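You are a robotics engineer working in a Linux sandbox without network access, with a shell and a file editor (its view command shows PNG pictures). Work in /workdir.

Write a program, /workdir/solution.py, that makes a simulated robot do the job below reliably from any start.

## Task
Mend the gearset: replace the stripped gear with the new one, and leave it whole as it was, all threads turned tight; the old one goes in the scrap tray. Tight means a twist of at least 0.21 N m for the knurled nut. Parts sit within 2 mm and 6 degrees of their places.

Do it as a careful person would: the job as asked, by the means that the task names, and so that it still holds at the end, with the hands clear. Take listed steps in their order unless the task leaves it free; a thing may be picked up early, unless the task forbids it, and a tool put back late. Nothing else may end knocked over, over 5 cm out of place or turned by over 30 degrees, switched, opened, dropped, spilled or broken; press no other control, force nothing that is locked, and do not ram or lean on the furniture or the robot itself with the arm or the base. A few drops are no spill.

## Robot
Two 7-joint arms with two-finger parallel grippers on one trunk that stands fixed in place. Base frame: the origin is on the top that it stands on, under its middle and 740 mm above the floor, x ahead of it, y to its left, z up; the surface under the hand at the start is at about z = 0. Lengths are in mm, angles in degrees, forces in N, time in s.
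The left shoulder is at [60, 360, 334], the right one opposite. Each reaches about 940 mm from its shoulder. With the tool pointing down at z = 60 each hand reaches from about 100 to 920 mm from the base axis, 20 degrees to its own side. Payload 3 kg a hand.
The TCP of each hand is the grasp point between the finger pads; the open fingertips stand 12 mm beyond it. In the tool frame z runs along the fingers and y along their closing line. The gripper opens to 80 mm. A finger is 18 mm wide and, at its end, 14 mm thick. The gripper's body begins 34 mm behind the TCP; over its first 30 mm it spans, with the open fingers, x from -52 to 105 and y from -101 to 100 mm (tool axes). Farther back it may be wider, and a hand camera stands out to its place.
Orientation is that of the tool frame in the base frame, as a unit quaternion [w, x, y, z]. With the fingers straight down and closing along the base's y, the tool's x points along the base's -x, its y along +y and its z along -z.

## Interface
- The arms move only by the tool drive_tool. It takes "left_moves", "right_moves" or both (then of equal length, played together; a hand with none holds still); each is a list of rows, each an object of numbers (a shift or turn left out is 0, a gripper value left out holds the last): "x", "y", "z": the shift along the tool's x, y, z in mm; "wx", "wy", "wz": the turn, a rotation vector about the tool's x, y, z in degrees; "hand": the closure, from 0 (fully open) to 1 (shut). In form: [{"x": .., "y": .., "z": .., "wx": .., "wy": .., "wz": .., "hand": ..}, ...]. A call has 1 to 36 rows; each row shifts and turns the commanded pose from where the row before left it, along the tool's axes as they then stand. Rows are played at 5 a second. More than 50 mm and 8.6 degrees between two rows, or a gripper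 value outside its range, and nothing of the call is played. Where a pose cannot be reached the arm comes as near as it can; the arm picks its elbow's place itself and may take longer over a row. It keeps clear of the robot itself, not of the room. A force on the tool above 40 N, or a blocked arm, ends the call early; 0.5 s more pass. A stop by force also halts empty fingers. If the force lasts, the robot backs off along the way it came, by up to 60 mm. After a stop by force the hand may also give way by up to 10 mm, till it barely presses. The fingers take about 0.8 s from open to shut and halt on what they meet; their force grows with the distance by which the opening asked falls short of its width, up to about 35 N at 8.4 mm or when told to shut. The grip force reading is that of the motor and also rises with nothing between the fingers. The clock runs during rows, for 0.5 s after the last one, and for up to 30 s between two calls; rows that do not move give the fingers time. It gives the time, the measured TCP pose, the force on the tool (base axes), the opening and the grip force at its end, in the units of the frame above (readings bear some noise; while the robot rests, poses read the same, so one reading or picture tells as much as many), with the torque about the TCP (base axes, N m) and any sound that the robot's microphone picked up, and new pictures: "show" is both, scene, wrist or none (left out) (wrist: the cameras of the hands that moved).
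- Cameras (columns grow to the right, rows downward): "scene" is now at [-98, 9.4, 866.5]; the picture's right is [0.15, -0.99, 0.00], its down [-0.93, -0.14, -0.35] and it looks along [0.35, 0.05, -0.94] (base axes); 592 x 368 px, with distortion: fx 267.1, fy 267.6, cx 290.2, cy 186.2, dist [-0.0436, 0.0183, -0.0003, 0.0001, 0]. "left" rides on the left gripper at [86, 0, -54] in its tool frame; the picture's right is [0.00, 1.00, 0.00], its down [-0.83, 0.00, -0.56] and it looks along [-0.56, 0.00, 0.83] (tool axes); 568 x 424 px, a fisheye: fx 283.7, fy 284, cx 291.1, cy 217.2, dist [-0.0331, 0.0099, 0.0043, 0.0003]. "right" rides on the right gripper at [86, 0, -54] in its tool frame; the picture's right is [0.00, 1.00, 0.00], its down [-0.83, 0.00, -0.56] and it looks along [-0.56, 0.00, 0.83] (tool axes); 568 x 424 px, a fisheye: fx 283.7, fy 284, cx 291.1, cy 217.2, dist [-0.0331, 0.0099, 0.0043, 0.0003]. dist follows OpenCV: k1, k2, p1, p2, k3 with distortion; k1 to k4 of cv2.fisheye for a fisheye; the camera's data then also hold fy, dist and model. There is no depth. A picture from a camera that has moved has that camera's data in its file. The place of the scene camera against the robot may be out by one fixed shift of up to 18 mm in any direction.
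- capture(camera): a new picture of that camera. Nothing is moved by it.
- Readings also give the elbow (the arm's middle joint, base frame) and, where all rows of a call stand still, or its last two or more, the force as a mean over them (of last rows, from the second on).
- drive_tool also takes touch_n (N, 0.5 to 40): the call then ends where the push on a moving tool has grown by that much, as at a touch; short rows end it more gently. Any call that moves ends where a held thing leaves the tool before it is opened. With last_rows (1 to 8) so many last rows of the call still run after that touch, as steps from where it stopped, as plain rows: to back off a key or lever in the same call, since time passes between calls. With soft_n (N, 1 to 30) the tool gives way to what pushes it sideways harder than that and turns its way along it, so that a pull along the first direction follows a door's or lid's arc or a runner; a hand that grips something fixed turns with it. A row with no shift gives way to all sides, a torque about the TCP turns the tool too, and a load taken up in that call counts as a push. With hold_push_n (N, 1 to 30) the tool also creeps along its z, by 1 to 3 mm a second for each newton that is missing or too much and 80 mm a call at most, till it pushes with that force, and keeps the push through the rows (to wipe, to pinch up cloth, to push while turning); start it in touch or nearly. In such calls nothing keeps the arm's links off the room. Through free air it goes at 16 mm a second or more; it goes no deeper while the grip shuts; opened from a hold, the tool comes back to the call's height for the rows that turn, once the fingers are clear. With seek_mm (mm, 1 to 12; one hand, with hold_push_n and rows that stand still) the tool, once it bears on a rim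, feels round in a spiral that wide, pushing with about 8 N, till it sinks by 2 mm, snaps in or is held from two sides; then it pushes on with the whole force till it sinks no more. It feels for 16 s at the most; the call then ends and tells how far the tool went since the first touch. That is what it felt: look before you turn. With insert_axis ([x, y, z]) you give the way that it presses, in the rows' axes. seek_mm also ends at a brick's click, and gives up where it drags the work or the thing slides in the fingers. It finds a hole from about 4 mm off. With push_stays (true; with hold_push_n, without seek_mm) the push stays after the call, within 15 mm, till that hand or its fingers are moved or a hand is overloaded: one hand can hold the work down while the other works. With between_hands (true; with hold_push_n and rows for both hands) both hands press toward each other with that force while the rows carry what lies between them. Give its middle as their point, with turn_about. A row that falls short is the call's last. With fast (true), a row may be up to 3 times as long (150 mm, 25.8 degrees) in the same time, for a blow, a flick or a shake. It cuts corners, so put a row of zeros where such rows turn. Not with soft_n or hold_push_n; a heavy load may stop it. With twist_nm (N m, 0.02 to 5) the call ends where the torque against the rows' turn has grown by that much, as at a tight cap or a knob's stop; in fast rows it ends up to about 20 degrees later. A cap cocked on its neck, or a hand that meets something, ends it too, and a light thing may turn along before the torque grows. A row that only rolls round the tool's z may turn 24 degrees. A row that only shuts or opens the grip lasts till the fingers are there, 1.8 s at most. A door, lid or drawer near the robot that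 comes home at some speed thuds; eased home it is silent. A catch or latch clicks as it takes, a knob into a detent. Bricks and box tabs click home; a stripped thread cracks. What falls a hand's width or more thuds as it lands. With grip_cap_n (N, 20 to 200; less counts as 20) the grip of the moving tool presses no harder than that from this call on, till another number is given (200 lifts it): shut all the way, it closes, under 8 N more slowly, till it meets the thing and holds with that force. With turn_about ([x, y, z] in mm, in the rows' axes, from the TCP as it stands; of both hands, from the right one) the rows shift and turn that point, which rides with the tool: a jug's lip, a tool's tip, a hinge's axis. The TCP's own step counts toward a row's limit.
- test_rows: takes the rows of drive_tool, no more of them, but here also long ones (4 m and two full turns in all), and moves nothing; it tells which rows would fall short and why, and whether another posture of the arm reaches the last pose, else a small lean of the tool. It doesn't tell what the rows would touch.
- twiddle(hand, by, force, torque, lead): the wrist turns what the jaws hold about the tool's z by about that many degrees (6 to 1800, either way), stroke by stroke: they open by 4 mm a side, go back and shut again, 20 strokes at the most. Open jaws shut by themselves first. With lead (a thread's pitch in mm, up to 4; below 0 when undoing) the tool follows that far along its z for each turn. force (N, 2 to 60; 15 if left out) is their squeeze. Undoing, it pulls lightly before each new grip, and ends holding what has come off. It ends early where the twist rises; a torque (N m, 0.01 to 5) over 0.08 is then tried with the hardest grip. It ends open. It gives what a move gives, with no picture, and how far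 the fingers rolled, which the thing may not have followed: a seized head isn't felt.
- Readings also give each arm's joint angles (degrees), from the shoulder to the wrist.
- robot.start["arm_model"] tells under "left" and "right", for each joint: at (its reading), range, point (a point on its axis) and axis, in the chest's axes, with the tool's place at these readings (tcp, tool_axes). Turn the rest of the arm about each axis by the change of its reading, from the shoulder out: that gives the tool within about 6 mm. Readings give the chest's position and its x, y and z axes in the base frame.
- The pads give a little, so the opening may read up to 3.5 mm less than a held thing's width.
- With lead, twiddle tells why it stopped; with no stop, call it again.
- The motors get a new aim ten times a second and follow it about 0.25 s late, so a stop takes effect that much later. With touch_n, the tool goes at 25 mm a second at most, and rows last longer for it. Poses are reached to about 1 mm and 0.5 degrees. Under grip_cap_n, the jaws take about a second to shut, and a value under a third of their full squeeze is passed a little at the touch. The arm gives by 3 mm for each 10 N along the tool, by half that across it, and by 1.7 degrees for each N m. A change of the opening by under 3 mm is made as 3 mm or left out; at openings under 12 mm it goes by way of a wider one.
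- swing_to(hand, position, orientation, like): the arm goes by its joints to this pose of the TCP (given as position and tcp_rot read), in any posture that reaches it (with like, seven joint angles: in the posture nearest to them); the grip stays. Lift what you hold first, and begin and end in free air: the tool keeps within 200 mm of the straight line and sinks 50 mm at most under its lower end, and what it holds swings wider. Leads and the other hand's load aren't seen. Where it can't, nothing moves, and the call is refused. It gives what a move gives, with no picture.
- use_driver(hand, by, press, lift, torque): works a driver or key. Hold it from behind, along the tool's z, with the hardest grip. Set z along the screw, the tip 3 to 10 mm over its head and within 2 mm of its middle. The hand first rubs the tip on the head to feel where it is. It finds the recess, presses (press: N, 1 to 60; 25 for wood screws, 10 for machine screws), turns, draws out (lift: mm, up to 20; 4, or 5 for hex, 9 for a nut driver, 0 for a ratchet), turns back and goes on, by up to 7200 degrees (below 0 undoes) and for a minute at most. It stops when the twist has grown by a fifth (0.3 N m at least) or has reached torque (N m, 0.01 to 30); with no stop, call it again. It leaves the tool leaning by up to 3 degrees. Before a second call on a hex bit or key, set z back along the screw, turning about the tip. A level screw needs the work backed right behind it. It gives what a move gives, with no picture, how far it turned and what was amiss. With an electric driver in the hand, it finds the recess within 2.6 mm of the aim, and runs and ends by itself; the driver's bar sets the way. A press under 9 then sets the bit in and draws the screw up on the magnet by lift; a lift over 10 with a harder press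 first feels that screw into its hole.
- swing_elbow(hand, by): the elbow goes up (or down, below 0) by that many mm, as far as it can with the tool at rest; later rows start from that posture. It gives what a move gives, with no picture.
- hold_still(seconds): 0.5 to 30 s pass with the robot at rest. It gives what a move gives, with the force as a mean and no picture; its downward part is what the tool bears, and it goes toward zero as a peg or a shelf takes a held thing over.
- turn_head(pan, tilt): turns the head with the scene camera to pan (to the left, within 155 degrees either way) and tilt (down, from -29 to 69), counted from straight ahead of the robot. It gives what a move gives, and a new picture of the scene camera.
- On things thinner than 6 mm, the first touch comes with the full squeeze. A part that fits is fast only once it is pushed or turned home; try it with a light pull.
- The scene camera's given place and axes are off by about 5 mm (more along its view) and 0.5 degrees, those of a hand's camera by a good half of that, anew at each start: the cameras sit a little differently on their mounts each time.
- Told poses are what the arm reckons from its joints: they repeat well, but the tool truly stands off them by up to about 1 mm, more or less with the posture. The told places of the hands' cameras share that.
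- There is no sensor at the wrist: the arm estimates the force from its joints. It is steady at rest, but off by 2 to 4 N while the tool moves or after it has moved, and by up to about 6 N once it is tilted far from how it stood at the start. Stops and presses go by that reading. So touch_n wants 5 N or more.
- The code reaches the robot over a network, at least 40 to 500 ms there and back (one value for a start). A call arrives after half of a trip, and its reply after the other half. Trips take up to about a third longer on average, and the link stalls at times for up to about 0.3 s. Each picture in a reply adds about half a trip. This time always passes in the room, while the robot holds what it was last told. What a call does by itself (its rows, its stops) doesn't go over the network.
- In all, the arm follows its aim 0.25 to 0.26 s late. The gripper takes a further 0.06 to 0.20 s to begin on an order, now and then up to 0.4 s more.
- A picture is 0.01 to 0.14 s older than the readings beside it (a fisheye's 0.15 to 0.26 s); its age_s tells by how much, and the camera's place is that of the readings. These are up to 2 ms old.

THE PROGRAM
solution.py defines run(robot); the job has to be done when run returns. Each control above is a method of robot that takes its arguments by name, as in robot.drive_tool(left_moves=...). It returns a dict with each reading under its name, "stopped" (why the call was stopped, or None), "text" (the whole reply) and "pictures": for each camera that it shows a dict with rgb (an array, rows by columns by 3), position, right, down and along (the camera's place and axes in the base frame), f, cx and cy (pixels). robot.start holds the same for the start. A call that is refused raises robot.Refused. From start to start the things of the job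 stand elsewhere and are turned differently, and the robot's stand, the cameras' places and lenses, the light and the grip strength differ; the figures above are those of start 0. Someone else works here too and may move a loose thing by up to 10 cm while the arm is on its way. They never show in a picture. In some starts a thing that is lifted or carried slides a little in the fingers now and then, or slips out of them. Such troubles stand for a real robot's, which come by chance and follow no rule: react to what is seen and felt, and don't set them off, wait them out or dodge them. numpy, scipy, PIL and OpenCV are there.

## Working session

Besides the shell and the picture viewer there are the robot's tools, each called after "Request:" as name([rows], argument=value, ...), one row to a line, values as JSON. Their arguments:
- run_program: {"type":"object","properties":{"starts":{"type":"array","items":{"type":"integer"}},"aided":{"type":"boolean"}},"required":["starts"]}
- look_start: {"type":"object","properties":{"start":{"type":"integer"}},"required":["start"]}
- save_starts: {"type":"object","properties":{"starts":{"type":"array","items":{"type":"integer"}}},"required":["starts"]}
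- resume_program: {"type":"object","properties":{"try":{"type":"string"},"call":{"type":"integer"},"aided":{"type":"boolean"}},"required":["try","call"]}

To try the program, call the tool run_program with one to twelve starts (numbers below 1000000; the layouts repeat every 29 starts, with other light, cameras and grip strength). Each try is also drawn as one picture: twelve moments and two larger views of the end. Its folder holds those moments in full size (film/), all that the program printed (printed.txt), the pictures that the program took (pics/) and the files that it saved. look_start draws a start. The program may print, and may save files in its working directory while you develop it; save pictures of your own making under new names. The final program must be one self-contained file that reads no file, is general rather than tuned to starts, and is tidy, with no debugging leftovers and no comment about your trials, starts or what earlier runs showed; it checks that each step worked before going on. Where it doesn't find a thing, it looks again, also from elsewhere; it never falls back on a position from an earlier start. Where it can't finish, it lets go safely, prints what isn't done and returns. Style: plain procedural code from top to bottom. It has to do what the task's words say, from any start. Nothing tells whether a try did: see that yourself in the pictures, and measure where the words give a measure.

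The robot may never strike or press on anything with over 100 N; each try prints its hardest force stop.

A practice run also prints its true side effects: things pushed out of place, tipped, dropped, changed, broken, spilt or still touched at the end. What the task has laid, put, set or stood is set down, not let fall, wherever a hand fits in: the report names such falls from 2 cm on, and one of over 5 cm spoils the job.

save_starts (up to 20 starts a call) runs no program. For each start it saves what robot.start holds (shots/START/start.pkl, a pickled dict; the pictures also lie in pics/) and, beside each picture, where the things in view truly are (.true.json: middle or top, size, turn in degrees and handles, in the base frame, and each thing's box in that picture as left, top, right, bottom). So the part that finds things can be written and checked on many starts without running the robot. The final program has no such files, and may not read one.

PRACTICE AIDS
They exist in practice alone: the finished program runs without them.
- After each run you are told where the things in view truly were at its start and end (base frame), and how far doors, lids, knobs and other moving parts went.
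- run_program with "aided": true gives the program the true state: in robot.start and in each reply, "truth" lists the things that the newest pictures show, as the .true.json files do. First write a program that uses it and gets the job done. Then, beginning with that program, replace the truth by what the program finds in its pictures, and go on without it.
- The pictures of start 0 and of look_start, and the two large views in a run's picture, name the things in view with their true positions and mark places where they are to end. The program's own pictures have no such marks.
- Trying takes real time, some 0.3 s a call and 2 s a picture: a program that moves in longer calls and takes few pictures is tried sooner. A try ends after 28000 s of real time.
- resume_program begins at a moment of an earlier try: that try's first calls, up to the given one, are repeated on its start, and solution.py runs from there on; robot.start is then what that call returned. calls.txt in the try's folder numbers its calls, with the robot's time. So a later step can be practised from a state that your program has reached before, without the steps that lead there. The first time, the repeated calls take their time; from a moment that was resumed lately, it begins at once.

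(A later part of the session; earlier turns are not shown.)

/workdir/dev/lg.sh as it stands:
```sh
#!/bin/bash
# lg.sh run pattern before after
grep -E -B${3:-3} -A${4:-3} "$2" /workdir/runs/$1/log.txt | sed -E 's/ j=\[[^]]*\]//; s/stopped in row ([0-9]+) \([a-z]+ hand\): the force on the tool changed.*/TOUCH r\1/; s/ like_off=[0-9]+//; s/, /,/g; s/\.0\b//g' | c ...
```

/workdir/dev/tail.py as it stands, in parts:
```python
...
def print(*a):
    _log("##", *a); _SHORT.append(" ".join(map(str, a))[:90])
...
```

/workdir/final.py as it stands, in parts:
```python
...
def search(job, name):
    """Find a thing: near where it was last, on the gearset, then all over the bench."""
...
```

Request:
run_program(starts=[13,42,41,58,59,60,61,62,63,64,65,66], aided=true)

```text
start 13: the program ran to its end; ended at 831 s after 396 calls; force stops 0; side effects: none; picture: runs/020_start13/film.png
truly, at the start (base frame, mm): new gear middle [39.0, -87.0, 7.0], turned -10.0 degrees; planet gear middle [213.0, -21.0, 72.0], turned -90.0 degrees; planet gear middle [213.0, 42.0, 72.0], turned -90.0 degrees; retainer plate middle [186.0, 10.0, 87.0], turned -90.0 degrees; knurled nut middle [195.0, 10.0, 117.0], turned -90.0 degrees; stripped gear middle [159.0, 10.0, 72.0], turned -90.0 degrees; scrap top [189.0, 228.0, 4.0], turned -106.0 degrees; lid middle [640.0, 370.0, 153.0], turned -90.0 degrees; gear leaflet middle [377.0, -13.0, 133.0], turned -90.0 degrees; lubricant can middle [640.0, 370.0, 81.0], turned -90.0 degrees
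truly, at the end (base frame, mm): new gear middle [159.0, 10.0, 72.0], turned 45.0 degrees; planet gear middle [213.0, -21.0, 72.0], turned -90.0 degrees; planet gear middle [213.0, 42.0, 72.0], turned -90.0 degrees; retainer plate middle [200.0, 18.0, 87.0], turned 150.0 degrees; spacer sleeve middle [195.0, 10.0, 103.0], turned 16.0 degrees; knurled nut middle [195.0, 10.0, 117.0], turned 69.0 degrees; stripped gear middle [191.0, 227.0, 11.0], turned -135.0 degrees; scrap top [189.0, 228.0, 4.0], turned -106.0 degrees; lid middle [640.0, 370.0, 153.0], turned -90.0 degrees; lubricant can middle [640.0, 370.0, 81.0], turned -90.0 degrees; yellow parts bin middle [572.0, -458.0, 63.0], turned -87.0 degrees
The gearset is mended. cpu 66

start 42: the program ran to its end; ended at 825 s after 395 calls; force stops 0; side effects: none; picture: runs/020_start42/film.png
truly, at the start (base frame, mm): new gear middle [39.0, -87.0, 7.0], turned -10.0 degrees; planet gear middle [213.0, -21.0, 72.0], turned -90.0 degrees; planet gear middle [213.0, 42.0, 72.0], turned -90.0 degrees; retainer plate middle [186.0, 10.0, 87.0], turned -90.0 degrees; knurled nut middle [195.0, 10.0, 117.0], turned -90.0 degrees; stripped gear middle [159.0, 10.0, 72.0], turned -90.0 degrees; scrap top [189.0, 228.0, 4.0], turned -106.0 degrees; lid middle [640.0, 370.0, 153.0], turned -90.0 degrees; lubricant can middle [640.0, 370.0, 81.0], turned -90.0 degrees; gear leaflet middle [377.0, -13.0, 133.0], turned -90.0 degrees
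truly, at the end (base frame, mm): new gear middle [426.0, -637.0, 25.0], turned -120.0 degrees; planet gear middle [213.0, -21.0, 72.0], turned -90.0 degrees; planet gear middle [213.0, 42.0, 72.0], turned -90.0 degrees; retainer plate middle [428.0, -306.0, 8.0], turned 119.0 degrees; spacer sleeve middle [321.0, 350.0, 8.0], turned -90.0 degrees; knurled nut middle [120.0, 131.0, 7.0], turned 30.0 degrees; stripped gear middle [188.0, 229.0, 11.0], turned -135.0 degrees; scrap top [189.0, 228.0, 4.0], turned -106.0 degrees; lid middle [640.0, 370.0, 153.0], turned -90.0 degrees; lubricant can middle [640.0, 370.0, 81.0], turned -90.0 degrees; yellow parts bin middle [572.0, -458.0, 63.0], turned -87.0 degrees
Setback: the new gear slipped from the fingers | Not done: the new gear was not found cpu 203

start 41: the program ran to its end; ended at 680 s after 339 calls; force stops 0; side effects: none; picture: runs/020_start41/film.png
truly, at the start (base frame, mm): new gear middle [45.0, -207.0, 7.0], turned 152.0 degrees; planet gear middle [263.0, -171.0, 72.0], turned -90.0 degrees; planet gear middle [263.0, -108.0, 72.0], turned -90.0 degrees; retainer plate middle [236.0, -140.0, 87.0], turned -90.0 degrees; spacer sleeve middle [245.0, -140.0, 103.0], turned -90.0 degrees; knurled nut middle [245.0, -140.0, 117.0], turned -90.0 degrees; stripped gear middle [209.0, -140.0, 72.0], turned -90.0 degrees; scrap top [160.0, 38.0, 4.0], turned -78.0 degrees; gear leaflet middle [512.0, -172.0, 133.0], turned -96.0 degrees; lid middle [690.0, 220.0, 153.0], turned -90.0 degrees; enamel mug middle [235.0, -510.0, 40.0], turned -177.0 degrees; lubricant can middle [690.0, 220.0, 81.0], turned -90.0 degrees; yellow parts bin middle [620.0, -610.0, 63.0], turned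 -87.0 degrees
truly, at the end (base frame, mm): new gear middle [209.0, -140.0, 72.0], turned -121.0 degrees; planet gear middle [263.0, -171.0, 72.0], turned -90.0 degrees; planet gear middle [263.0, -108.0, 72.0], turned -90.0 degrees; retainer plate middle [236.0, -140.0, 87.0], turned -90.0 degrees; spacer sleeve middle [245.0, -140.0, 103.0], turned -33.0 degrees; knurled nut middle [245.0, -140.0, 117.0], turned -109.0 degrees; stripped gear middle [158.0, 37.0, 11.0], turned -75.0 degrees; scrap top [160.0, 38.0, 4.0], turned -78.0 degrees; lid middle [690.0, 220.0, 153.0], turned -90.0 degrees; gear leaflet middle [512.0, -172.0, 133.0], turned -96.0 degrees
The gearset is mended. cpu 56

start 58: the program ran to its end; ended at 672 s after 317 calls; force stops 0; side effects: none; picture: runs/020_start58/film.png
truly, at the start (base frame, mm): new gear middle [113.0, -166.0, 7.0], turned -23.0 degrees; planet gear middle [263.0, 29.0, 72.0], turned -90.0 degrees; planet gear middle [263.0, 91.0, 72.0], turned -90.0 degrees; retainer plate middle [236.0, 60.0, 87.0], turned -90.0 degrees; spacer sleeve middle [245.0, 60.0, 103.0], turned -90.0 degrees; knurled nut middle [245.0, 60.0, 117.0], turned -90.0 degrees; stripped gear middle [209.0, 60.0, 72.0], turned -90.0 degrees; scrap top [267.0, 249.0, 4.0], turned -62.0 degrees; lid middle [690.0, 420.0, 153.0], turned -90.0 degrees; gear leaflet middle [560.0, 32.0, 133.0], turned -98.0 degrees; lubricant can middle [690.0, 420.0, 81.0], turned -90.0 degrees; scrap tray middle [267.0, 249.0, 14.0], turned -62.0 degrees
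truly, at the end (base frame, mm): new gear middle [208.0, 60.0, 72.0], turned 59.0 degrees; planet gear middle [263.0, 29.0, 72.0], turned -90.0 degrees; planet gear middle [263.0, 91.0, 72.0], turned -90.0 degrees; retainer plate middle [250.0, 68.0, 87.0], turned 150.0 degrees; spacer sleeve middle [245.0, 60.0, 103.0], turned -135.0 degrees; knurled nut middle [245.0, 60.0, 117.0], turned -123.0 degrees; stripped gear middle [267.0, 249.0, 11.0], turned -90.0 degrees; scrap top [267.0, 249.0, 4.0], turned -62.0 degrees; lid middle [690.0, 420.0, 153.0], turned -90.0 degrees; lubricant can middle [690.0, 420.0, 81.0], turned -90.0 degrees; yellow parts bin middle [620.0, -410.0, 63.0], turned -87.0 degrees
The gearset is mended. cpu 51

start 59: the program ran to its end; ended at 655 s after 321 calls; force stops 0; side effects: none; picture: runs/020_start59/film.png
truly, at the start (base frame, mm): new gear middle [145.0, -212.0, 7.0], turned -22.0 degrees; planet gear middle [213.0, -71.0, 72.0], turned -90.0 degrees; planet gear middle [213.0, -9.0, 72.0], turned -90.0 degrees; retainer plate middle [186.0, -40.0, 87.0], turned -90.0 degrees; knurled nut middle [195.0, -40.0, 117.0], turned -90.0 degrees; stripped gear middle [159.0, -40.0, 72.0], turned -90.0 degrees; scrap top [118.0, 152.0, 4.0], turned -66.0 degrees; lid middle [640.0, 320.0, 153.0], turned -90.0 degrees; gear leaflet middle [476.0, 33.0, 133.0], turned -91.0 degrees; lubricant can middle [640.0, 320.0, 81.0], turned -90.0 degrees; yellow parts bin middle [570.0, -510.0, 63.0], turned -87.0 degrees
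truly, at the end (base frame, mm): new gear middle [158.0, -40.0, 72.0], turned -90.0 degrees; planet gear middle [213.0, -71.0, 72.0], turned -90.0 degrees; planet gear middle [213.0, -9.0, 72.0], turned -90.0 degrees; retainer plate middle [186.0, -40.0, 87.0], turned -90.0 degrees; spacer sleeve middle [195.0, -40.0, 103.0], turned -75.0 degrees; knurled nut middle [195.0, -40.0, 117.0], turned 143.0 degrees; stripped gear middle [120.0, 152.0, 11.0], turned -45.0 degrees; scrap top [119.0, 150.0, 4.0], turned -66.0 degrees; lid middle [640.0, 320.0, 153.0], turned -90.0 degrees; yellow parts bin middle [570.0, -510.0, 63.0], turned -87.0 degrees; lubricant can middle [640.0, 320.0, 81.0], turned -90.0 degrees
The gearset is mended. cpu 52

start 60: the program ran to its end; ended at 728 s after 337 calls; force stops 0; side effects: none; picture: runs/020_start60/film.png
truly, at the start (base frame, mm): new gear middle [81.0, -77.0, 7.0], turned 140.0 degrees; planet gear middle [263.0, -121.0, 72.0], turned -90.0 degrees; planet gear middle [263.0, -58.0, 72.0], turned -90.0 degrees; retainer plate middle [236.0, -90.0, 87.0], turned -90.0 degrees; spacer sleeve middle [245.0, -90.0, 103.0], turned -90.0 degrees; knurled nut middle [245.0, -90.0, 117.0], turned -90.0 degrees; stripped gear middle [209.0, -90.0, 72.0], turned -90.0 degrees; scrap top [160.0, 59.0, 4.0], turned -123.0 degrees; gear leaflet middle [517.0, -139.0, 133.0], turned -80.0 degrees; lid middle [690.0, 270.0, 153.0], turned -90.0 degrees; enamel mug middle [235.0, -460.0, 40.0], turned -177.0 degrees; lubricant can middle [690.0, 270.0, 81.0], turned -90.0 degrees; yellow parts bin middle [620.0, -560.0, 63.0], turned -87.0 degrees
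truly, at the end (base frame, mm): new gear middle [209.0, -90.0, 72.0], turned 90.0 degrees; planet gear middle [263.0, -121.0, 72.0], turned -90.0 degrees; planet gear middle [263.0, -58.0, 72.0], turned -90.0 degrees; retainer plate middle [236.0, -90.0, 87.0], turned -90.0 degrees; spacer sleeve middle [245.0, -90.0, 103.0], turned -90.0 degrees; knurled nut middle [245.0, -90.0, 117.0], turned -136.0 degrees; stripped gear middle [158.0, 55.0, 11.0], turned 30.0 degrees; scrap top [156.0, 56.0, 4.0], turned -123.0 degrees; lid middle [690.0, 270.0, 153.0], turned -90.0 degrees; gear leaflet middle [517.0, -139.0, 133.0], turned -80.0 degrees; lubricant can middle [690.0, 270.0, 81.0], turned -90.0 degrees
The gearset is mended. cpu 57

start 61: the program ran to its end; ended at 773 s after 319 calls; force stops 0; side effects: none; picture: runs/020_start61/film.png
truly, at the start (base frame, mm): new gear middle [312.0, -197.0, 7.0], turned 161.0 degrees; planet gear middle [263.0, -71.0, 72.0], turned -90.0 degrees; planet gear middle [263.0, -9.0, 72.0], turned -90.0 degrees; retainer plate middle [236.0, -40.0, 87.0], turned -90.0 degrees; spacer sleeve middle [245.0, -40.0, 103.0], turned -90.0 degrees; knurled nut middle [245.0, -40.0, 117.0], turned -90.0 degrees; stripped gear middle [209.0, -40.0, 72.0], turned -90.0 degrees; scrap top [186.0, 132.0, 4.0], turned -91.0 degrees; lid middle [690.0, 320.0, 153.0], turned -90.0 degrees; gear leaflet middle [565.0, -33.0, 133.0], turned -73.0 degrees; enamel mug middle [235.0, -410.0, 40.0], turned -177.0 degrees; lubricant can middle [690.0, 320.0, 81.0], turned -90.0 degrees; yellow parts bin middle [620.0, -510.0, 63.0], turned -87.0 degrees
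truly, at the end (base frame, mm): new gear middle [209.0, -40.0, 72.0], turned 76.0 degrees; planet gear middle [263.0, -71.0, 72.0], turned -90.0 degrees; planet gear middle [263.0, -9.0, 72.0], turned -90.0 degrees; retainer plate middle [236.0, -40.0, 87.0], turned -90.0 degrees; spacer sleeve middle [245.0, -40.0, 103.0], turned -35.0 degrees; knurled nut middle [245.0, -40.0, 117.0], turned -52.0 degrees; stripped gear middle [182.0, 133.0, 11.0], turned -90.0 degrees; scrap top [186.0, 132.0, 4.0], turned -91.0 degrees; lid middle [690.0, 320.0, 153.0], turned -90.0 degrees; lubricant can middle [690.0, 320.0, 81.0], turned -90.0 degrees; yellow parts bin middle [620.0, -510.0, 63.0], turned -87.0 degrees
The gearset is mended. cpu 52

start 62: the program ran to its end; ended at 812 s after 374 calls; force stops 2, the hardest at 60 N; side effects: none; picture: runs/020_start62/film.png
truly, at the start (base frame, mm): new gear middle [161.0, -116.0, 7.0], turned -159.0 degrees; planet gear middle [213.0, 29.0, 72.0], turned -90.0 degrees; planet gear middle [213.0, 91.0, 72.0], turned -90.0 degrees; retainer plate middle [186.0, 60.0, 87.0], turned -90.0 degrees; spacer sleeve middle [195.0, 60.0, 103.0], turned -90.0 degrees; knurled nut middle [195.0, 60.0, 117.0], turned -90.0 degrees; stripped gear middle [159.0, 60.0, 72.0], turned -90.0 degrees; scrap top [232.0, 286.0, 4.0], turned -93.0 degrees; gear leaflet middle [449.0, 162.0, 133.0], turned -79.0 degrees; lid middle [640.0, 420.0, 153.0], turned -90.0 degrees; scrap tray middle [232.0, 286.0, 14.0], turned -93.0 degrees; lubricant can middle [640.0, 420.0, 81.0], turned -90.0 degrees; thumb nut middle [200.0, 655.0, 7.0], turned -90.0 degrees
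truly, at the end (base frame, mm): new gear middle [159.0, 60.0, 72.0], turned 105.0 degrees; planet gear middle [213.0, 29.0, 72.0], turned -90.0 degrees; planet gear middle [213.0, 91.0, 72.0], turned -90.0 degrees; retainer plate middle [186.0, 60.0, 87.0], turned -90.0 degrees; spacer sleeve middle [195.0, 60.0, 103.0], turned -71.0 degrees; knurled nut middle [195.0, 60.0, 117.0], turned -138.0 degrees; stripped gear middle [231.0, 285.0, 11.0], turned -75.0 degrees; scrap top [232.0, 286.0, 4.0], turned -93.0 degrees; lid middle [640.0, 420.0, 153.0], turned -90.0 degrees; lubricant can middle [640.0, 420.0, 81.0], turned -90.0 degrees; gear leaflet middle [449.0, 162.0, 133.0], turned -79.0 degrees; yellow parts bin middle [570.0, -410.0, 63.0], turned -87.0 degrees
Setback: the new gear slipped from the fingers | Setback: the new gear is not where it was | The gearset is mended. cpu 65

start 63: the program ran to its end; ended at 675 s after 339 calls; force stops 0; side effects: none; picture: runs/020_start63/film.png
truly, at the start (base frame, mm): new gear middle [332.0, -243.0, 7.0], turned 75.0 degrees; planet gear middle [263.0, -71.0, 72.0], turned -90.0 degrees; planet gear middle [263.0, -8.0, 72.0], turned -90.0 degrees; retainer plate middle [236.0, -40.0, 87.0], turned -90.0 degrees; spacer sleeve middle [245.0, -40.0, 103.0], turned -90.0 degrees; knurled nut middle [245.0, -40.0, 117.0], turned -90.0 degrees; stripped gear middle [209.0, -40.0, 72.0], turned -90.0 degrees; scrap top [227.0, 152.0, 4.0], turned -110.0 degrees; gear leaflet middle [545.0, 55.0, 133.0], turned -94.0 degrees; lid middle [690.0, 320.0, 153.0], turned -90.0 degrees; yellow parts bin middle [620.0, -510.0, 63.0], turned -87.0 degrees; lubricant can middle [690.0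, 320.0, 81.0], turned -90.0 degrees; enamel mug middle [235.0, -410.0, 40.0], turned -177.0 degrees
truly, at the end (base frame, mm): new gear middle [209.0, -40.0, 72.0], turned 136.0 degrees; planet gear middle [263.0, -71.0, 72.0], turned -90.0 degrees; planet gear middle [263.0, -8.0, 72.0], turned -90.0 degrees; retainer plate middle [236.0, -40.0, 87.0], turned -90.0 degrees; spacer sleeve middle [245.0, -40.0, 103.0], turned 11.0 degrees; knurled nut middle [245.0, -40.0, 117.0], turned -137.0 degrees; stripped gear middle [224.0, 155.0, 11.0], turned -135.0 degrees; scrap top [227.0, 152.0, 4.0], turned -110.0 degrees; lid middle [690.0, 320.0, 153.0], turned -90.0 degrees; lubricant can middle [690.0, 320.0, 81.0], turned -90.0 degrees; yellow parts bin middle [620.0, -510.0, 63.0], turned -87.0 degrees
Setback: the sleeve is not where it was | The gearset is mended. cpu 59

start 64: the program ran to its end; ended at 742 s after 323 calls; force stops 0; side effects: none; picture: runs/020_start64/film.png
truly, at the start (base frame, mm): new gear middle [194.0, -254.0, 7.0], turned -106.0 degrees; planet gear middle [263.0, -71.0, 72.0], turned -90.0 degrees; planet gear middle [263.0, -9.0, 72.0], turned -90.0 degrees; retainer plate middle [236.0, -40.0, 87.0], turned -90.0 degrees; spacer sleeve middle [245.0, -40.0, 103.0], turned -90.0 degrees; knurled nut middle [245.0, -40.0, 117.0], turned -90.0 degrees; stripped gear middle [209.0, -40.0, 72.0], turned -90.0 degrees; scrap top [263.0, 152.0, 4.0], turned -96.0 degrees; lid middle [690.0, 320.0, 153.0], turned -90.0 degrees; gear leaflet middle [450.0, -19.0, 133.0], turned -94.0 degrees; lubricant can middle [690.0, 320.0, 81.0], turned -90.0 degrees; yellow parts bin middle [620.0, -510.0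, 63.0], turned -87.0 degrees; enamel mug middle [235.0, -410.0, 40.0], turned -177.0 degrees
truly, at the end (base frame, mm): new gear middle [208.0, -40.0, 72.0], turned -165.0 degrees; planet gear middle [263.0, -71.0, 72.0], turned -90.0 degrees; planet gear middle [263.0, -9.0, 72.0], turned -90.0 degrees; retainer plate middle [249.0, -32.0, 87.0], turned 150.0 degrees; spacer sleeve middle [245.0, -40.0, 103.0], turned -165.0 degrees; knurled nut middle [245.0, -40.0, 117.0], turned -66.0 degrees; stripped gear middle [279.0, 149.0, 11.0], turned 60.0 degrees; scrap top [263.0, 152.0, 4.0], turned -96.0 degrees; lid middle [690.0, 320.0, 153.0], turned -90.0 degrees; lubricant can middle [690.0, 320.0, 81.0], turned -90.0 degrees; yellow parts bin middle [620.0, -510.0, 63.0], turned -87.0 degrees
The gearset is mended. cpu 51

start 65: the program ran to its end; ended at 643 s after 317 calls; force stops 0; side effects: none; picture: runs/020_start65/film.png
truly, at the start (base frame, mm): new gear middle [326.0, -153.0, 7.0], turned -55.0 degrees; planet gear middle [263.0, -71.0, 72.0], turned -90.0 degrees; planet gear middle [263.0, -9.0, 72.0], turned -90.0 degrees; retainer plate middle [236.0, -40.0, 87.0], turned -90.0 degrees; knurled nut middle [245.0, -40.0, 117.0], turned -90.0 degrees; stripped gear middle [209.0, -40.0, 72.0], turned -90.0 degrees; scrap top [275.0, 179.0, 4.0], turned -91.0 degrees; lid middle [690.0, 320.0, 153.0], turned -90.0 degrees; gear leaflet middle [546.0, 16.0, 133.0], turned -105.0 degrees; lubricant can middle [690.0, 320.0, 81.0], turned -90.0 degrees; yellow parts bin middle [620.0, -510.0, 63.0], turned -87.0 degrees
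truly, at the end (base frame, mm): new gear middle [209.0, -40.0, 72.0], turned -60.0 degrees; planet gear middle [263.0, -71.0, 72.0], turned -90.0 degrees; planet gear middle [263.0, -9.0, 72.0], turned -90.0 degrees; retainer plate middle [236.0, -40.0, 87.0], turned -90.0 degrees; spacer sleeve middle [245.0, -40.0, 103.0], turned -91.0 degrees; knurled nut middle [245.0, -40.0, 117.0], turned -48.0 degrees; stripped gear middle [283.0, 177.0, 11.0], turned 60.0 degrees; scrap top [275.0, 179.0, 4.0], turned -91.0 degrees; lid middle [690.0, 320.0, 153.0], turned -90.0 degrees; lubricant can middle [690.0, 320.0, 81.0], turned -90.0 degrees; yellow parts bin middle [620.0, -510.0, 63.0], turned -87.0 degrees
The gearset is mended. cpu 50

start 66: the program ran to its end; ended at 701 s after 337 calls; force stops 1, the hardest at 40 N; side effects: none; picture: runs/020_start66/film.png
truly, at the start (base frame, mm): new gear middle [181.0, -196.0, 7.0], turned 40.0 degrees; planet gear middle [263.0, -71.0, 72.0], turned -90.0 degrees; planet gear middle [263.0, -9.0, 72.0], turned -90.0 degrees; retainer plate middle [236.0, -40.0, 87.0], turned -90.0 degrees; spacer sleeve middle [245.0, -40.0, 103.0], turned -90.0 degrees; knurled nut middle [245.0, -40.0, 117.0], turned -90.0 degrees; stripped gear middle [209.0, -40.0, 72.0], turned -90.0 degrees; scrap top [135.0, 141.0, 4.0], turned -80.0 degrees; lid middle [690.0, 320.0, 153.0], turned -90.0 degrees; lubricant can middle [690.0, 320.0, 81.0], turned -90.0 degrees; gear leaflet middle [533.0, -96.0, 133.0], turned -104.0 degrees; yellow parts bin middle [620.0, -510.0, 63.0], turned -87.0 degrees; enamel mug middle [235.0, -410.0, 40.0], turned -177.0 degrees
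truly, at the end (base frame, mm): new gear middle [209.0, -40.0, 72.0], turned 121.0 degrees; planet gear middle [263.0, -71.0, 72.0], turned -90.0 degrees; planet gear middle [263.0, -9.0, 72.0], turned -90.0 degrees; retainer plate middle [250.0, -48.0, 87.0], turned 30.0 degrees; spacer sleeve middle [245.0, -40.0, 103.0], turned -99.0 degrees; knurled nut middle [245.0, -40.0, 117.0], turned -138.0 degrees; stripped gear middle [133.0, 142.0, 11.0], turned -60.0 degrees; scrap top [135.0, 141.0, 4.0], turned -80.0 degrees; lid middle [690.0, 320.0, 153.0], turned -90.0 degrees; lubricant can middle [690.0, 320.0, 81.0], turned -90.0 degrees
Setback: the sleeve is not where it was | The gearset is mended. cpu 59
```

```bash
cd /workdir && dev/lg.sh 020_start42 "slipped" 16 3 230; grep "inspect" runs/020_start42/log.txt | cut -c1-170; echo; dev/lg.sh 020_start62 "passed its limit|slipped" 5 2 260; echo; dev/lg.sh 020_start66 "passed its limit" 4 2 220
```

```text
209 swing r t=386 p=[187.6,227.7,318] w=68.8 F=[-2,1,1]  
210 swing r t=390 p=[495.1,-366.5,345.8] w=68.8 F=[-3,2,-3]  
211 swing l t=392 p=[35.8,-87.5,186.3] w=70 F=[2,0,-2]  
212 swing l t=394 p=[36.3,-87.8,76.1] w=70 F=[0,-1,1]  
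214 drive l t=395 p=[36.2,-87.9,76.1] w=70 F=[0,-1,1] {'show': 'wrist'} 
   > best_fit new gear m=0.73 [38.9,-87.3,0.2] yaw 5.4 tilt 0 true ([39,-87,7],-10,0)
   > best_fit new gear m=0.73 [39,-87.3,0.1] yaw 5.4 tilt 0 true ([39,-87,7],-10,0)
215 drive l t=396 p=[39,-87.7,76.1] w=70 F=[0,-1,0]  
216 drive l t=398 p=[39.1,-87.4,41.3] w=70 F=[1,1,0] {'touch_n': 15} 
217 drive l t=400 p=[39.2,-87.7,16.9] w=70 F=[2,-0,1] {'touch_n': 10} 
218 drive l t=402 p=[39.2,-87.6,16.8] w=50.3 F=[2,0,2]  
219 drive l t=404 p=[39,-87.4,76.3] w=50.3 F=[-0,-1,-2] in=[-6,0,7]/0  
   > rank left 14400->422 cost 111 at [380,330,17]
220 swing r t=407 p=[485.6,-377.6,421.2] w=68.8 F=[-4,1,-3] in=[-6,0,7]/0  
221 swing l t=410 p=[119.5,-87.2,276.3] w=50.3 F=[-0,0,-2] in=[-6,-0,7]/0  
222 swing l t=412 p=[196.3,-63,289.3] w=0 F=[1,-0,-1] in=[-451,-238,-38]/81  stopped (left hand): the held thing left the tool; the commanded pose is now the measured one
## Setback: the new gear slipped from the fingers
   > rank left 108->228 cost 33 at [181,-41,114]
   > rank right 108->166 cost 12 at [199,-62,119]
223 drive r t=414 p=[485.6,-377.6,421.6] w=79.8 F=[-2,1,-0]  
   > inspect new gear at [196.0, -63.0, 0.0] False None true ([426.0, -637.0, 25.0], -120.0, 104)
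   > inspect new gear at [-256.0, -336.0, 0.0] False None true ([426.0, -637.0, 25.0], -120.0, 104)
   > inspect new gear at [194.0, 10.0, 60.0] False None true ([426.0, -637.0, 25.0], -120.0, 104)
   > inspect new gear at [240.0, 68.0, 25.0] False None true ([426.0, -637.0, 25.0], -120.0, 104)
   > inspect new gear at [-188.0, 400.0, 0.0] False None true ([426.0, -637.0, 25.0], -120.0, 104)
   > inspect new gear at [-61.0, 417.0, 17.0] False None true ([426.0, -637.0, 25.0], -120.0, 104)
   > inspect new gear at [194.0, 10.0, 60.0] False None true ([426.0, -637.0, 25.0], -120.0, 104)
   > inspect new gear at [285.0, 78.0, 21.0] False None true ([426.0, -637.0, 25.0], -120.0, 104)
   > inspect new gear at [296.0, 180.0, 0.0] False None true ([426.0, -637.0, 25.0], -120.0, 104)
   > inspect new gear at [285.0, -55.0, 20.0] False None true ([426.0, -637.0, 25.0], -120.0, 104)
   > inspect new gear at [-136.0, 464.0, 0.0] False None true ([426.0, -637.0, 25.0], -120.0, 104)
   > inspect new gear at [-94.0, 365.0, 16.0] False None true ([426.0, -637.0, 25.0], -120.0, 104)

209 drive l t=385 p=[158.6,-115.6,13.4] w=70 F=[0,-1,-2] {'touch_n': 10} 
210 drive l t=386 p=[158.6,-115.6,13.5] w=50.8 F=[0,-1,-2]  
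211 drive l t=388 p=[158.6,-115,73.6] w=50.8 F=[1,-2,-3] in=[0,-1,7]/0  
   > rank left 24->24 cost 58 at [158,60,78]
212 swing l t=390 p=[177.9,-88.8,102.5] w=0 F=[0,1,-1] in=[-7,-4,96]/0  stopped (left hand): the held thing left the tool; the commanded pose is now the measured one
## Setback: the new gear slipped from the fingers
   > rank left 108->247 cost 31 at [177,-63,116]
   > rank right 108->136 cost 16 at [195,-59,110]
--
   > register [194.7,59.6,0.1] yaw -0.1 tilt 0.1 m=0.69
   > tooth_phase 0
251 drive l t=469 p=[161.3,59.7,156.3] w=50.6 F=[-1,0,-2] in=[1,-0,5]/1  
252 drive l t=472 p=[161.3,60.1,106.8] w=50.6 F=[1,-0,-4] in=[-0,0,6]/1 {'touch_n': 10} 
253 drive l t=474 p=[161.2,59.9,98.7] w=50.6 F=[-1,1,-3] in=[-0,-0,6]/1 {'touch_n': 8} TOUCH r6
254 drive l t=479 p=[158.5,60.2,76.7] w=50.6 F=[0,2,-1] in=[1,0,5]/0 {'hold_push_n': 10,'seek_mm': 3,'insert_axis': [0.005379296410434915,0.010348493987050879,0.9999319836080496]} stopped in row 3 (left hand): the force on the tool passed its limit at 40 N (th
255 drive l t=480 p=[158.2,62.5,76.7] w=59.4 F=[0,0,1]  stopped in row 1 (left hand): the force on the tool passed its limit at 60 N (the readings are from after the stop); the commanded pose is now the measured one
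256 drive l t=482 p=[158,62.1,156.7] w=59.6 F=[-0,0,-4]  
257 drive l t=483 p=[158,62,156.5] w=59.6 F=[-0,0,-4] {'show': 'wrist'} 

317 drive l t=564 p=[245.3,-40.2,127.4] w=43.6 F=[1,0,3]  
318 twidd l t=628 p=[245.2,-40.2,123.4] w=50.7 F=[0,2,1] {'by': 1800,'lead': 1.75,'force': 30,'torque': 0.35} 
319 drive l t=629 p=[245.1,-40.2,123.3] w=43.7 F=[0,2,1]  
320 drive l t=630 p=[244.7,-39.2,123.2] w=43.7 F=[-1,1,2]  
321 twidd l t=667 p=[245.3,-40.6,121.2] w=32.4 F=[-2,-1,2] {'by': 1800,'lead': 1.75,'force': 30,'torque': 0.35} the force on the tool passed its limit at 40 N (the readings are from after the stop); the commanded pose is
322 drive l t=668 p=[245.3,-40.6,121.2] w=44.5 F=[-1,-1,1]  
323 drive l t=669 p=[244,-40,123.8] w=44.5 F=[2,0,1]  
```

```bash
cd /workdir && sed -n '/^243 /,/^258 /p' runs/020_start62/log.txt | cut -c1-260; cat dev/off.py | head -40; grep -h "measure_hold new gear" runs/0{16,17,19,20}_*/log.txt | sed -E 's/.*m=([0-9.]+) (\[[^]]*\]) axis (\[[^]]*\]) world (\[[^]]*\]).*true \((\[[^]]*\]).*/\1 \2 \3 \4 \5/' | sort | head -50
```

```text
243 drive l t=456 p=[126.9, -134.9, 73.3] w=70.4 F=[-1.0, 3.0, -2.0] j=[80, 20, 1, 137, -1, 22, -4]  
244 drive l t=458 p=[126.9, -135.1, 37.9] w=70.4 F=[0.0, 0.0, -1.0] j=[80, 25, 1, 135, -1, 18, -3] {'touch_n': 15} 
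245 drive l t=460 p=[126.9, -135.3, 12.9] w=70.4 F=[-0.0, 0.0, -1.0] j=[80, 29, 1, 134, -1, 15, -3] {'touch_n': 10} 
246 drive l t=462 p=[126.9, -135.2, 12.8] w=50.6 F=[-0.0, 0.0, -1.0] j=[80, 29, 1, 134, -1, 15, -3]  
247 drive l t=464 p=[126.7, -134.8, 72.7] w=50.6 F=[0.0, -1.0, -3.0] j=[79, 20, 2, 137, -1, 22, -3] in=[-0.0, -1.0, 6.0]/0  
   > rank left 24->24 cost 59 at [159.0, 60.0, 78.0] j=[106.0, -24.0, -43.0, 170.0, -31.0, 33.0, -79.0]
248 swing l t=467 p=[158.8, 59.7, 155.3] w=50.6 F=[1.0, 1.0, -2.0] j=[103, -23, -40, 169, -29, 32, -80] like_off=3 in=[0.0, -0.0, 5.0]/0  
250 drive l t=468 p=[158.7, 59.8, 155.2] w=50.6 F=[1.0, 1.0, -2.0] j=[103, -23, -39, 169, -29, 32, -80] in=[0.0, -0.0, 6.0]/0 {'show': 'wrist'} 
   > measure_hold new gear m=0.61 [-2.7, 0.1, 14.6] axis [-0.3, -0.5] world [156.1, 59.3, 140.6] yaw 91.0 tilt 0.7 true ([159.0, 60.0, 149.0], 106.0, 0)
   > register [194.7, 59.6, 0.1] yaw -0.1 tilt 0.1 m=0.69
   > tooth_phase 0.0
251 drive l t=469 p=[161.3, 59.7, 156.3] w=50.6 F=[-1.0, 0.0, -2.0] j=[104, -23, -40, 169, -28, 33, -82] in=[1.0, -0.0, 5.0]/1  
252 drive l t=472 p=[161.3, 60.1, 106.8] w=50.6 F=[1.0, -0.0, -4.0] j=[110, -9, -45, 169, -21, 18, -87] in=[-0.0, 0.0, 6.0]/1 {'touch_n': 10} 
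253 drive l t=474 p=[161.2, 59.9, 98.7] w=50.6 F=[-1.0, 1.0, -3.0] j=[112, -7, -46, 170, -18, 16, -89] in=[-0.0, -0.0, 6.0]/1 {'touch_n': 8} stopped in row 6 (left hand): the force on the tool changed by as much as was asked; the commanded pose now lies on the
254 drive l t=479 p=[158.5, 60.2, 76.7] w=50.6 F=[0.0, 2.0, -1.0] j=[121, 0, -47, 170, 7, 10, -106] in=[1.0, 0.0, 5.0]/0 {'hold_push_n': 10, 'seek_mm': 3, 'insert_axis': [0.005379296410434915, 0.010348493987050879, 0.9999319836080496]} stopped in row 3 (left h
255 drive l t=480 p=[158.2, 62.5, 76.7] w=59.4 F=[0.0, 0.0, 1.0] j=[120, 0, -47, 170, 6, 9, -106]  stopped in row 1 (left hand): the force on the tool passed its limit at 60 N (the readings are from after the stop); the commanded pose is now the measured one
256 drive l t=482 p=[158.0, 62.1, 156.7] w=59.6 F=[-0.0, 0.0, -4.0] j=[104, -24, -41, 169, -28, 33, -81]  
257 drive l t=483 p=[158.0, 62.0, 156.5] w=59.6 F=[-0.0, 0.0, -4.0] j=[104, -24, -41, 169, -28, 33, -81] {'show': 'wrist'} 
   > register [194.5, 59.5, 0.1] yaw -0.2 tilt 0.1 m=0.70
   > best_fit new gear m=0.72 [158.4, 59.8, 65.1] yaw -0.5 tilt 0.6 true ([159.0, 60.0, 72.0], 105.0, 0)
   > best_fit new gear m=0.73 [158.4, 59.8, 65.0] yaw -0.5 tilt 0.7 true ([159.0, 60.0, 72.0], 105.0, 0)
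   > rank left 336->626 cost 50 at [339.0, -130.0, 16.0] j=[60.0, 27.0, 0.0, 124.0, 0.0, 29.0, -60.0]
   > rank right 336->670 cost 10 at [339.0, -130.0, 16.0] j=[82.0, 7.0, -38.0, 162.0, 20.0, 13.0, -5.0]
258 drive r t=486 p=[489.9, -375.9, 401.3] w=44.9 F=[-1.0, -1.0, -1.0] j=[73, -20, -73, 111, 0, 100, 0]  
import pickle,glob,sys,json,time
for f in sorted(glob.glob('/workdir/src/[1-8]*.py')): exec(compile(open(f).read(),f,'exec'))
np.set_printoptions(suppress=True,precision=2,linewidth=160)
def tool_pq(p,q):
    T=np.eye(4); T[:3,:3]=Rotation.from_quat([*q[1:],q[0]]).as_matrix(); T[:3,3]=p; return T
def cam_of(pic):
    T=np.eye(4); R=np.stack([pic['right'],pic['down'],pic['along']],1); u,_,v=np.linalg.svd(R); T[:3,:3]=u@v; T[:3,3]=pic['position']; return T
def old_shot(s,mount=MOUNT,w=80):
    sh=make_shot(s['pic'],tool_pq(*s['pose']),mount,w); sh.hand=s['h']; return sh
def draw(shot,items,scale=2,others=(),box=None):
    im=cv2.resize((255*(shot.lens['rgb']/255.)**.7).astype(np.uint8)[:,:,::-1],None,fx=scale,fy=scale,interpolation=cv2.INTER_CUBIC)
    for k,(body,T) in enumerate(items):
        e=edges_in_sight(shot,body,T,others)
        for u in project(shot,carried(T,e[:,:3])): cv2.circle(im,(int(((u[0]+.5)*scale-.5)*16),int(((u[1]+.5)*scale-.5)*16)),12,[(0,255,0),(255,0,255),(255,255,0)][k%3],-1,cv2.LINE_AA,4)
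    if box: im=im[int(box[1]*scale):int(box[3]*scale),int(box[0]*scale):int(box[2]*scale)]
    return im
def sheet(ims,cols,out='/workdir/dev/a.png'):
    H=max(i.shape[0] for i in ims);W=max(i.shape[1] for i in ims); S=np.zeros((H*((len(ims)+cols-1)//cols),W*cols,3),np.uint8)
    for k,i in enumerate(ims): S[k//cols*H:k//cols*H+i.shape[0],k%cols*W:k%cols*W+i.shape[1]]=i if i.ndim==3 else i[...,None]
    cv2.imwrite(out,S)
0.10 [-0.7, 0.0, 13.6] [-0.1, -0.1] [158.3, -39.7, 141.4] [158.0, -40.0, 148.0]
0.10 [0.3, 0.0, 13.4] [-0.2, -0.1] [208.5, 9.5, 142.1] [209.0, 10.0, 149.0]
0.11 [-0.3, -0.0, 13.3] [-0.1, 0.1] [208.0, -40.0, 141.9] [209.0, -40.0, 149.0]
0.12 [-0.1, -0.0, 13.6] [0.0, 0.1] [208.9, 10.5, 141.4] [209.0, 10.0, 149.0]
0.14 [-0.6, 0.0, 13.0] [0.0, -0.0] [208.9, -39.8, 141.7] [209.0, -40.0, 149.0]
0.22 [-0.6, -0.2, 13.4] [-0.5, -0.6] [206.9, -38.8, 140.9] [208.0, -39.0, 149.0]
0.22 [-1.2, -0.0, 14.1] [-0.4, -0.1] [207.1, -40.3, 140.7] [209.0, -40.0, 149.0]
0.24 [-1.0, -0.0, 14.6] [0.1, 0.3] [158.5, -39.5, 140.0] [157.0, -40.0, 148.0]
0.28 [-2.5, 0.0, 14.9] [-0.6, -0.2] [205.7, -89.5, 139.8] [209.0, -90.0, 149.0]
0.29 [0.3, 0.1, 14.0] [-1.7, 0.4] [207.3, -39.8, 141.2] [207.0, -40.0, 149.0]
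0.29 [1.2, 0.1, 13.8] [-1.7, -0.1] [209.4, -41.2, 140.8] [209.0, -41.0, 148.0]
0.30 [-1.1, 0.0, 16.6] [0.1, 0.1] [209.1, -39.5, 141.3] [209.0, -39.0, 149.0]
0.33 [-1.8, 0.1, 14.8] [0.2, 0.3] [210.3, 9.8, 140.7] [208.0, 9.0, 149.0]
0.35 [-1.2, -0.1, 14.5] [-0.4, -0.2] [209.8, -139.8, 140.6] [208.0, -140.0, 149.0]
0.36 [-0.7, 0.1, 13.9] [0.0, 0.1] [207.7, -40.5, 140.8] [209.0, -40.0, 149.0]
0.36 [-1.2, -0.2, 14.4] [0.4, -0.4] [207.1, 9.9, 140.5] [209.0, 10.0, 149.0]
0.36 [-1.7, -0.1, 14.3] [-0.2, 0.5] [209.6, -39.8, 140.3] [208.0, -40.0, 148.0]
0.36 [0.1, -0.1, 14.1] [-0.1, -0.1] [208.1, -39.4, 140.5] [209.0, -39.0, 148.0]
0.37 [-0.2, 0.0, 14.8] [-0.6, 0.1] [208.3, 60.2, 140.3] [208.0, 60.0, 148.0]
0.37 [-0.8, -0.0, 17.0] [-0.3, 0.2] [209.0, -40.0, 138.0] [208.0, -40.0, 146.0]
0.37 [-1.4, 0.0, 14.5] [-0.2, 0.3] [207.4, -39.8, 140.3] [210.0, -39.0, 149.0]
0.40 [0.1, 0.1, 14.6] [-0.6, 0.2] [207.8, -40.1, 141.0] [208.0, -40.0, 149.0]
0.41 [-2.3, -0.1, 14.8] [-0.3, -0.2] [156.2, 10.9, 140.1] [159.0, 10.0, 149.0]
0.41 [-2.3, 0.1, 14.8] [0.2, -0.2] [156.2, 9.4, 140.6] [158.0, 10.0, 149.0]
0.44 [-0.1, 0.2, 14.1] [-0.9, 0.6] [208.8, -39.8, 141.9] [208.0, -40.0, 150.0]
0.45 [-0.1, 0.1, 13.4] [0.1, -0.4] [208.5, -40.1, 141.7] [209.0, -40.0, 149.0]
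0.45 [-0.4, -0.1, 13.9] [-0.6, 0.3] [208.5, -39.5, 141.5] [209.0, -40.0, 149.0]
0.45 [-0.9, -0.1, 15.1] [0.2, 0.0] [209.6, 59.4, 140.2] [209.0, 60.0, 149.0]
0.45 [-1.3, -0.1, 16.4] [0.3, -0.0] [207.9, -90.2, 141.4] [209.0, -89.0, 150.0]
0.46 [-0.5, -0.0, 14.2] [-0.9, 0.3] [209.0, -39.7, 140.8] [209.0, -40.0, 148.0]
0.46 [-0.6, -0.0, 21.0] [-0.1, 0.1] [157.7, -139.4, 133.9] [159.0, -140.0, 142.0]
0.46 [-0.8, -0.1, 14.6] [-0.0, 0.3] [209.0, -90.1, 141.2] [208.0, -90.0, 149.0]
0.48 [-1.5, 0.1, 14.5] [0.5, -0.0] [207.5, 59.5, 140.4] [208.0, 60.0, 149.0]
0.49 [-1.4, -0.1, 13.6] [0.7, -0.1] [209.2, 60.6, 141.2] [208.0, 61.0, 150.0]
0.50 [-2.3, 0.0, 15.2] [-1.1, -0.2] [205.9, -139.8, 139.7] [208.0, -139.0, 148.0]
0.51 [-1.0, 0.1, 14.2] [0.1, -0.6] [209.5, -139.7, 140.8] [208.0, -140.0, 149.0]
0.53 [-1.4, 0.1, 14.6] [0.2, -0.3] [206.2, -40.7, 139.3] [208.0, -40.0, 148.0]
0.55 [-1.5, 0.3, 14.7] [0.0, -0.2] [156.5, -140.9, 140.1] [158.0, -140.0, 149.0]
0.57 [-2.1, 0.0, 15.3] [-0.6, -0.0] [161.6, 60.6, 139.8] [158.0, 60.0, 149.0]
0.61 [-2.7, 0.1, 14.6] [-0.3, -0.5] [156.1, 59.3, 140.6] [159.0, 60.0, 149.0]
```

```bash
cd /workdir && cat > dev/slides.py <<'EOF'
import re,glob,sys,numpy as np
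for f in sorted(glob.glob('/workdir/runs/0*_start*/log.txt')):
    if int(f.split('/')[3][:3])<14: continue
    prev=None; first=None
    for l in open(f):
        m=re.search(r'^(\d+) (\w+) (\w) t=(\d+) p=(\[[^]]*\]) w=([\d.]+).* in=(\[[^]]*\])/(\d+)',l)
        if m:
            v=np.array(eval(m.group(7))); 
            if prev is not None and int(m.group(1))-prev[0]<4 and (np.abs(v-prev[1]).max()>=3 or abs(int(m.group(8))-prev[2])>=4): print(f.split('/')[3],m.group(1),m.group(2),m.group(5),'w',m.group(6),prev[1],prev[2],'->',v,m.group(8))
            prev=(int(m.group(1)),v,int(m.group(8)))
EOF
python dev/slides.py | cut -c1-150 | head -60
```

```text
014_start19 184 swing [291.3, 180.3, 121.5] w 50.8 [0. 0. 7.] 0 -> [1. 0. 6.] 10
014_start3 186 swing [187.1, 132.7, 123.8] w 51.0 [1. 0. 6.] 0 -> [1. 0. 6.] 19
014_start3 233 drive [245.8, -41.0, 140.0] w 27.4 [-4.  8.  9.] 0 -> [-4.  8.  9.] 4
014_start3 234 drive [245.1, -39.7, 96.3] w 27.4 [-4.  8.  9.] 4 -> [-4.  8.  9.] 0
014_start3 267 swing [245.8, -39.3, 155.1] w 31.6 [0. 0. 6.] 1 -> [-0. -0. 11.] 0
014_start7 185 swing [286.0, 178.1, 121.3] w 50.7 [1. 0. 6.] 0 -> [ 1. -1.  6.] 11
016_start1 192 swing [321.3, -30.3, 154.1] w 51.1 [1. 1. 5.] 0 -> [0. 0. 5.] 10
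016_start1 196 drive [321.5, -30.7, 14.0] w 51.1 [0. 0. 5.] 10 -> [ 1. -0.  5.] 5
016_start11 183 swing [212.8, 193.0, 153.9] w 50.7 [1. 1. 6.] 0 -> [-1. -1. 13.] 27
016_start5 185 swing [236.0, 149.1, 154.5] w 50.9 [ 1. -0.  7.] 0 -> [1. 0. 7.] 18
016_start6 190 swing [264.9, 151.2, 154.6] w 50.8 [ 0. -0.  5.] 0 -> [1. 1. 5.] 20
016_start8 195 swing [137.2, 139.6, 152.8] w 50.7 [1. 0. 6.] 0 -> [-1. -0. 11.] 27
016_start9 189 swing [326.4, 184.3, 117.2] w 50.8 [ 1. -1.  5.] 0 -> [-0. -1.  8.] 1
017_start10 220 drive [207.1, -40.4, 92.7] w 50.8 [-1.  0.  9.] 0 -> [-1.  0.  9.] 5
017_start15 264 drive [245.4, 57.9, 157.9] w 20.2 [ 1. -0.  6.] 0 -> [1. 0. 5.] 4
017_start15 267 drive [245.2, 60.9, 107.9] w 20.2 [ 1. -0.  5.] 4 -> [1. 0. 5.] 0
017_start17 199 swing [91.2, 196.2, 122.1] w 51.0 [0. 0. 7.] 0 -> [-0.  0.  7.] 10
017_start20 201 swing [111.9, 175.8, 121.1] w 51.0 [1. 0. 5.] 1 -> [ 1. -0.  5.] 9
017_start20 229 drive [208.4, 9.8, 89.9] w 50.9 [-0.  1.  6.] 0 -> [1. 0. 7.] 6
017_start21 257 swing [200.1, -289.7, 185.8] w 50.4 [ 3. -1.  7.] 0 -> [ 5. -0. 11.] 0
017_start6 198 swing [266.0, 151.4, 124.3] w 50.8 [ 1. -0.  5.] 0 -> [1. 0. 5.] 20
019_start12 192 drive [156.0, 37.2, 32.1] w 50.4 [-0. -0. 11.] 1 -> [ 0.  0. 17.] 2
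019_start22 137 swing [278.7, -128.3, 131.6] w 0.0 [0. 1. 6.] 0 -> [109. 100. 114.] 103
019_start22 228 swing [258.0, 79.7, 174.0] w 50.9 [0. 1. 6.] 0 -> [1. 0. 6.] 19
019_start22 233 drive [260.5, 160.9, 38.0] w 50.5 [ 2. -1.  8.] 19 -> [ 3. -1. 12.] 18
019_start22 234 drive [261.1, 160.7, 22.7] w 50.5 [ 3. -1. 12.] 18 -> [ 3. -0. 11.] 0
019_start22 311 swing [384.0, 372.7, 77.5] w 32.3 [2. 0. 5.] 90 -> [1. 1. 5.] 40
019_start27 192 swing [141.1, 95.8, 123.8] w 51.1 [ 1. -0.  6.] 0 -> [-0.  0.  5.] 20
019_start35 193 swing [265.0, 151.6, 123.9] w 51.1 [-0.  1.  6.] 0 -> [1. 0. 5.] 20
019_start44 269 drive [243.7, 56.9, 157.7] w 19.8 [ 0. -0.  5.] 0 -> [ 0. -0.  6.] 4
019_start44 272 drive [245.3, 60.0, 108.0] w 19.8 [ 0. -0.  6.] 4 -> [0. 0. 5.] 0
019_start50 271 swing [240.2, -269.1, 181.5] w 50.1 [0. 1. 6.] 0 -> [-0. -0. 13.] 0
020_start41 216 swing [339.1, 70.4, 75.8] w 50.1 [2. 0. 8.] 0 -> [ 2. -0. 15.] 1
020_start42 222 swing [196.3, -63.0, 289.3] w 0.0 [-6. -0.  7.] 0 -> [-451. -238.  -38.] 81
020_start60 188 swing [161.7, 56.7, 121.3] w 50.8 [ 0. -1.  6.] 0 -> [0. 0. 6.] 10
020_start60 193 drive [161.4, 55.3, 17.8] w 50.8 [ 1. -0.  6.] 9 -> [ 1. -0.  6.] 2
020_start61 260 drive [243.8, -40.1, 107.3] w 19.6 [ 1. -0.  4.] 4 -> [ 1. -0.  4.] 0
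020_start61 273 swing [244.1, -40.7, 155.5] w 31.6 [ 0. -0.  6.] 0 -> [-0.  0. 10.] 0
020_start62 212 swing [177.9, -88.8, 102.5] w 0.0 [ 0. -1.  7.] 0 -> [-7. -4. 96.] 0
020_start62 310 drive [194.7, 56.2, 158.1] w 19.6 [1. 0. 5.] 0 -> [1. 1. 5.] 4
020_start64 192 swing [273.5, 151.3, 124.9] w 51.0 [0. 0. 5.] 0 -> [-0. -0.  5.] 20
020_start65 189 swing [279.6, 98.7, 173.8] w 50.7 [ 0. -0.  6.] 0 -> [ 1. -0.  6.] 20
```

```bash
cd /workdir && for r in runs/020_start*; do echo $(basename $r) $(grep "measure_hold" $r/log.txt | sed -E 's/.*measure_hold (...).* m=([0-9.]+) (\[[^]]*\]) axis (\[[^]]*\]).*/\1 \2 \3\4 |/; s/, /,/g'); done; grep -h "calibrate" runs/020_start62/log.txt runs/020_start13/log.txt | cut -c1-120
```

```text
020_start13 new 0.41 [-2.3,-0.1,14.8][-0.3,-0.2] | ret 0.62 [-1.8,-0.0,18.3][-0.2,0.1] | sle 0.58 [-0.3,0.0,13.0][-0.5,-0.1] | nut 0.57 [-0.4,-0.0,12.9][0.4,-0.2] |
020_start41 new 0.51 [-1.0,0.1,14.2][0.1,-0.6] | ret 0.62 [-0.3,-0.0,17.6][0.2,-0.2] | sle 0.51 [-1.0,0.0,13.9][1.0,0.0] | nut 0.48 [0.9,-0.0,12.6][0.4,-0.1] |
020_start42
020_start58 new 0.37 [-0.2,0.0,14.8][-0.6,0.1] | ret 0.57 [-1.1,-0.1,17.6][1.7,0.1] | sle 0.55 [-2.0,-0.2,14.4][2.3,0.1] | nut 0.57 [-0.8,-0.1,13.7][0.3,-0.2] |
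020_start59 new 0.10 [-0.7,0.0,13.6][-0.1,-0.1] | ret 0.51 [-0.8,0.2,17.9][-0.6,-0.1] | sle 0.51 [-0.6,0.1,14.1][-0.2,0.3] | nut 0.47 [-0.6,0.2,13.3][0.9,-0.0] |
020_start60 new 0.28 [-2.5,0.0,14.9][-0.6,-0.2] | ret 0.61 [-0.7,0.1,17.9][0.3,0.1] | sle 0.55 [-1.1,0.1,14.0][0.3,0.1] | nut 0.48 [-0.4,0.1,13.1][0.7,0.1] |
020_start61 new 0.29 [1.2,0.1,13.8][-1.7,-0.1] | ret 0.60 [-1.0,0.1,17.9][-0.1,-0.2] | sle 0.50 [-0.4,0.0,13.8][-1.1,0.2] | nut 0.61 [-0.6,0.1,17.2][0.2,0.1] |
020_start62 new 0.61 [-2.7,0.1,14.6][-0.3,-0.5] | ret 0.62 [-1.0,0.1,17.0][0.5,-0.1] | sle 0.31 [-2.5,-0.0,16.9][-4.5,-0.1] | nut 0.63 [-0.6,0.0,13.7][0.3,-0.2] |
020_start63 new 0.36 [-1.7,-0.1,14.3][-0.2,0.5] | ret 0.61 [-1.0,0.0,17.2][0.5,0.2] | sle 0.57 [-0.8,0.1,13.9][0.5,-0.3] | nut 0.49 [-0.0,0.0,12.8][0.5,0.1] |
020_start64 new 0.22 [-1.2,-0.0,14.1][-0.4,-0.1] | ret 0.59 [-1.8,-0.1,17.8][-0.4,0.1] | sle 0.56 [-1.0,-0.1,14.4][-0.3,-0.1] | nut 0.46 [-0.9,0.0,13.1][0.3,0.4] |
020_start65 new 0.46 [-0.5,-0.0,14.2][-0.9,0.3] | ret 0.55 [-1.9,0.0,18.2][0.4,-0.3] | sle 0.59 [-1.6,0.1,14.5][1.4,-0.2] | nut 0.57 [0.0,0.0,12.7][0.0,0.1] |
020_start66 new 0.44 [-0.1,0.2,14.1][-0.9,0.6] | ret 0.62 [0.1,0.2,17.4][-0.2,0.1] | sle 0.44 [-0.2,0.2,13.7][0.7,0.4] | nut 0.52 [0.1,0.3,13.0][0.4,-0.3] |
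   > calibrate left [1.1, -1.8, 3.6] [0.31, -0.13, 0.25] [195.1, 59.9, 0.0] yaw -0.2 tilt 0.0
   > calibrate right [-0.4, -0.2, 0.2] [0.22, 0.02, -0.16] [195.4, 60.0, 0.0] yaw 0.0 tilt 0.0
   > calibrate left [-0.4, 1.4, 1.2] [-0.23, -0.08, 0.09] [194.9, 10.0, 0.0] yaw -0.3 tilt 0.0
   > calibrate right [-2.3, 2.4, 1.2] [-0.07, 0.14, -0.11] [194.8, 10.2, 0.0] yaw 0.1 tilt 0.0
```

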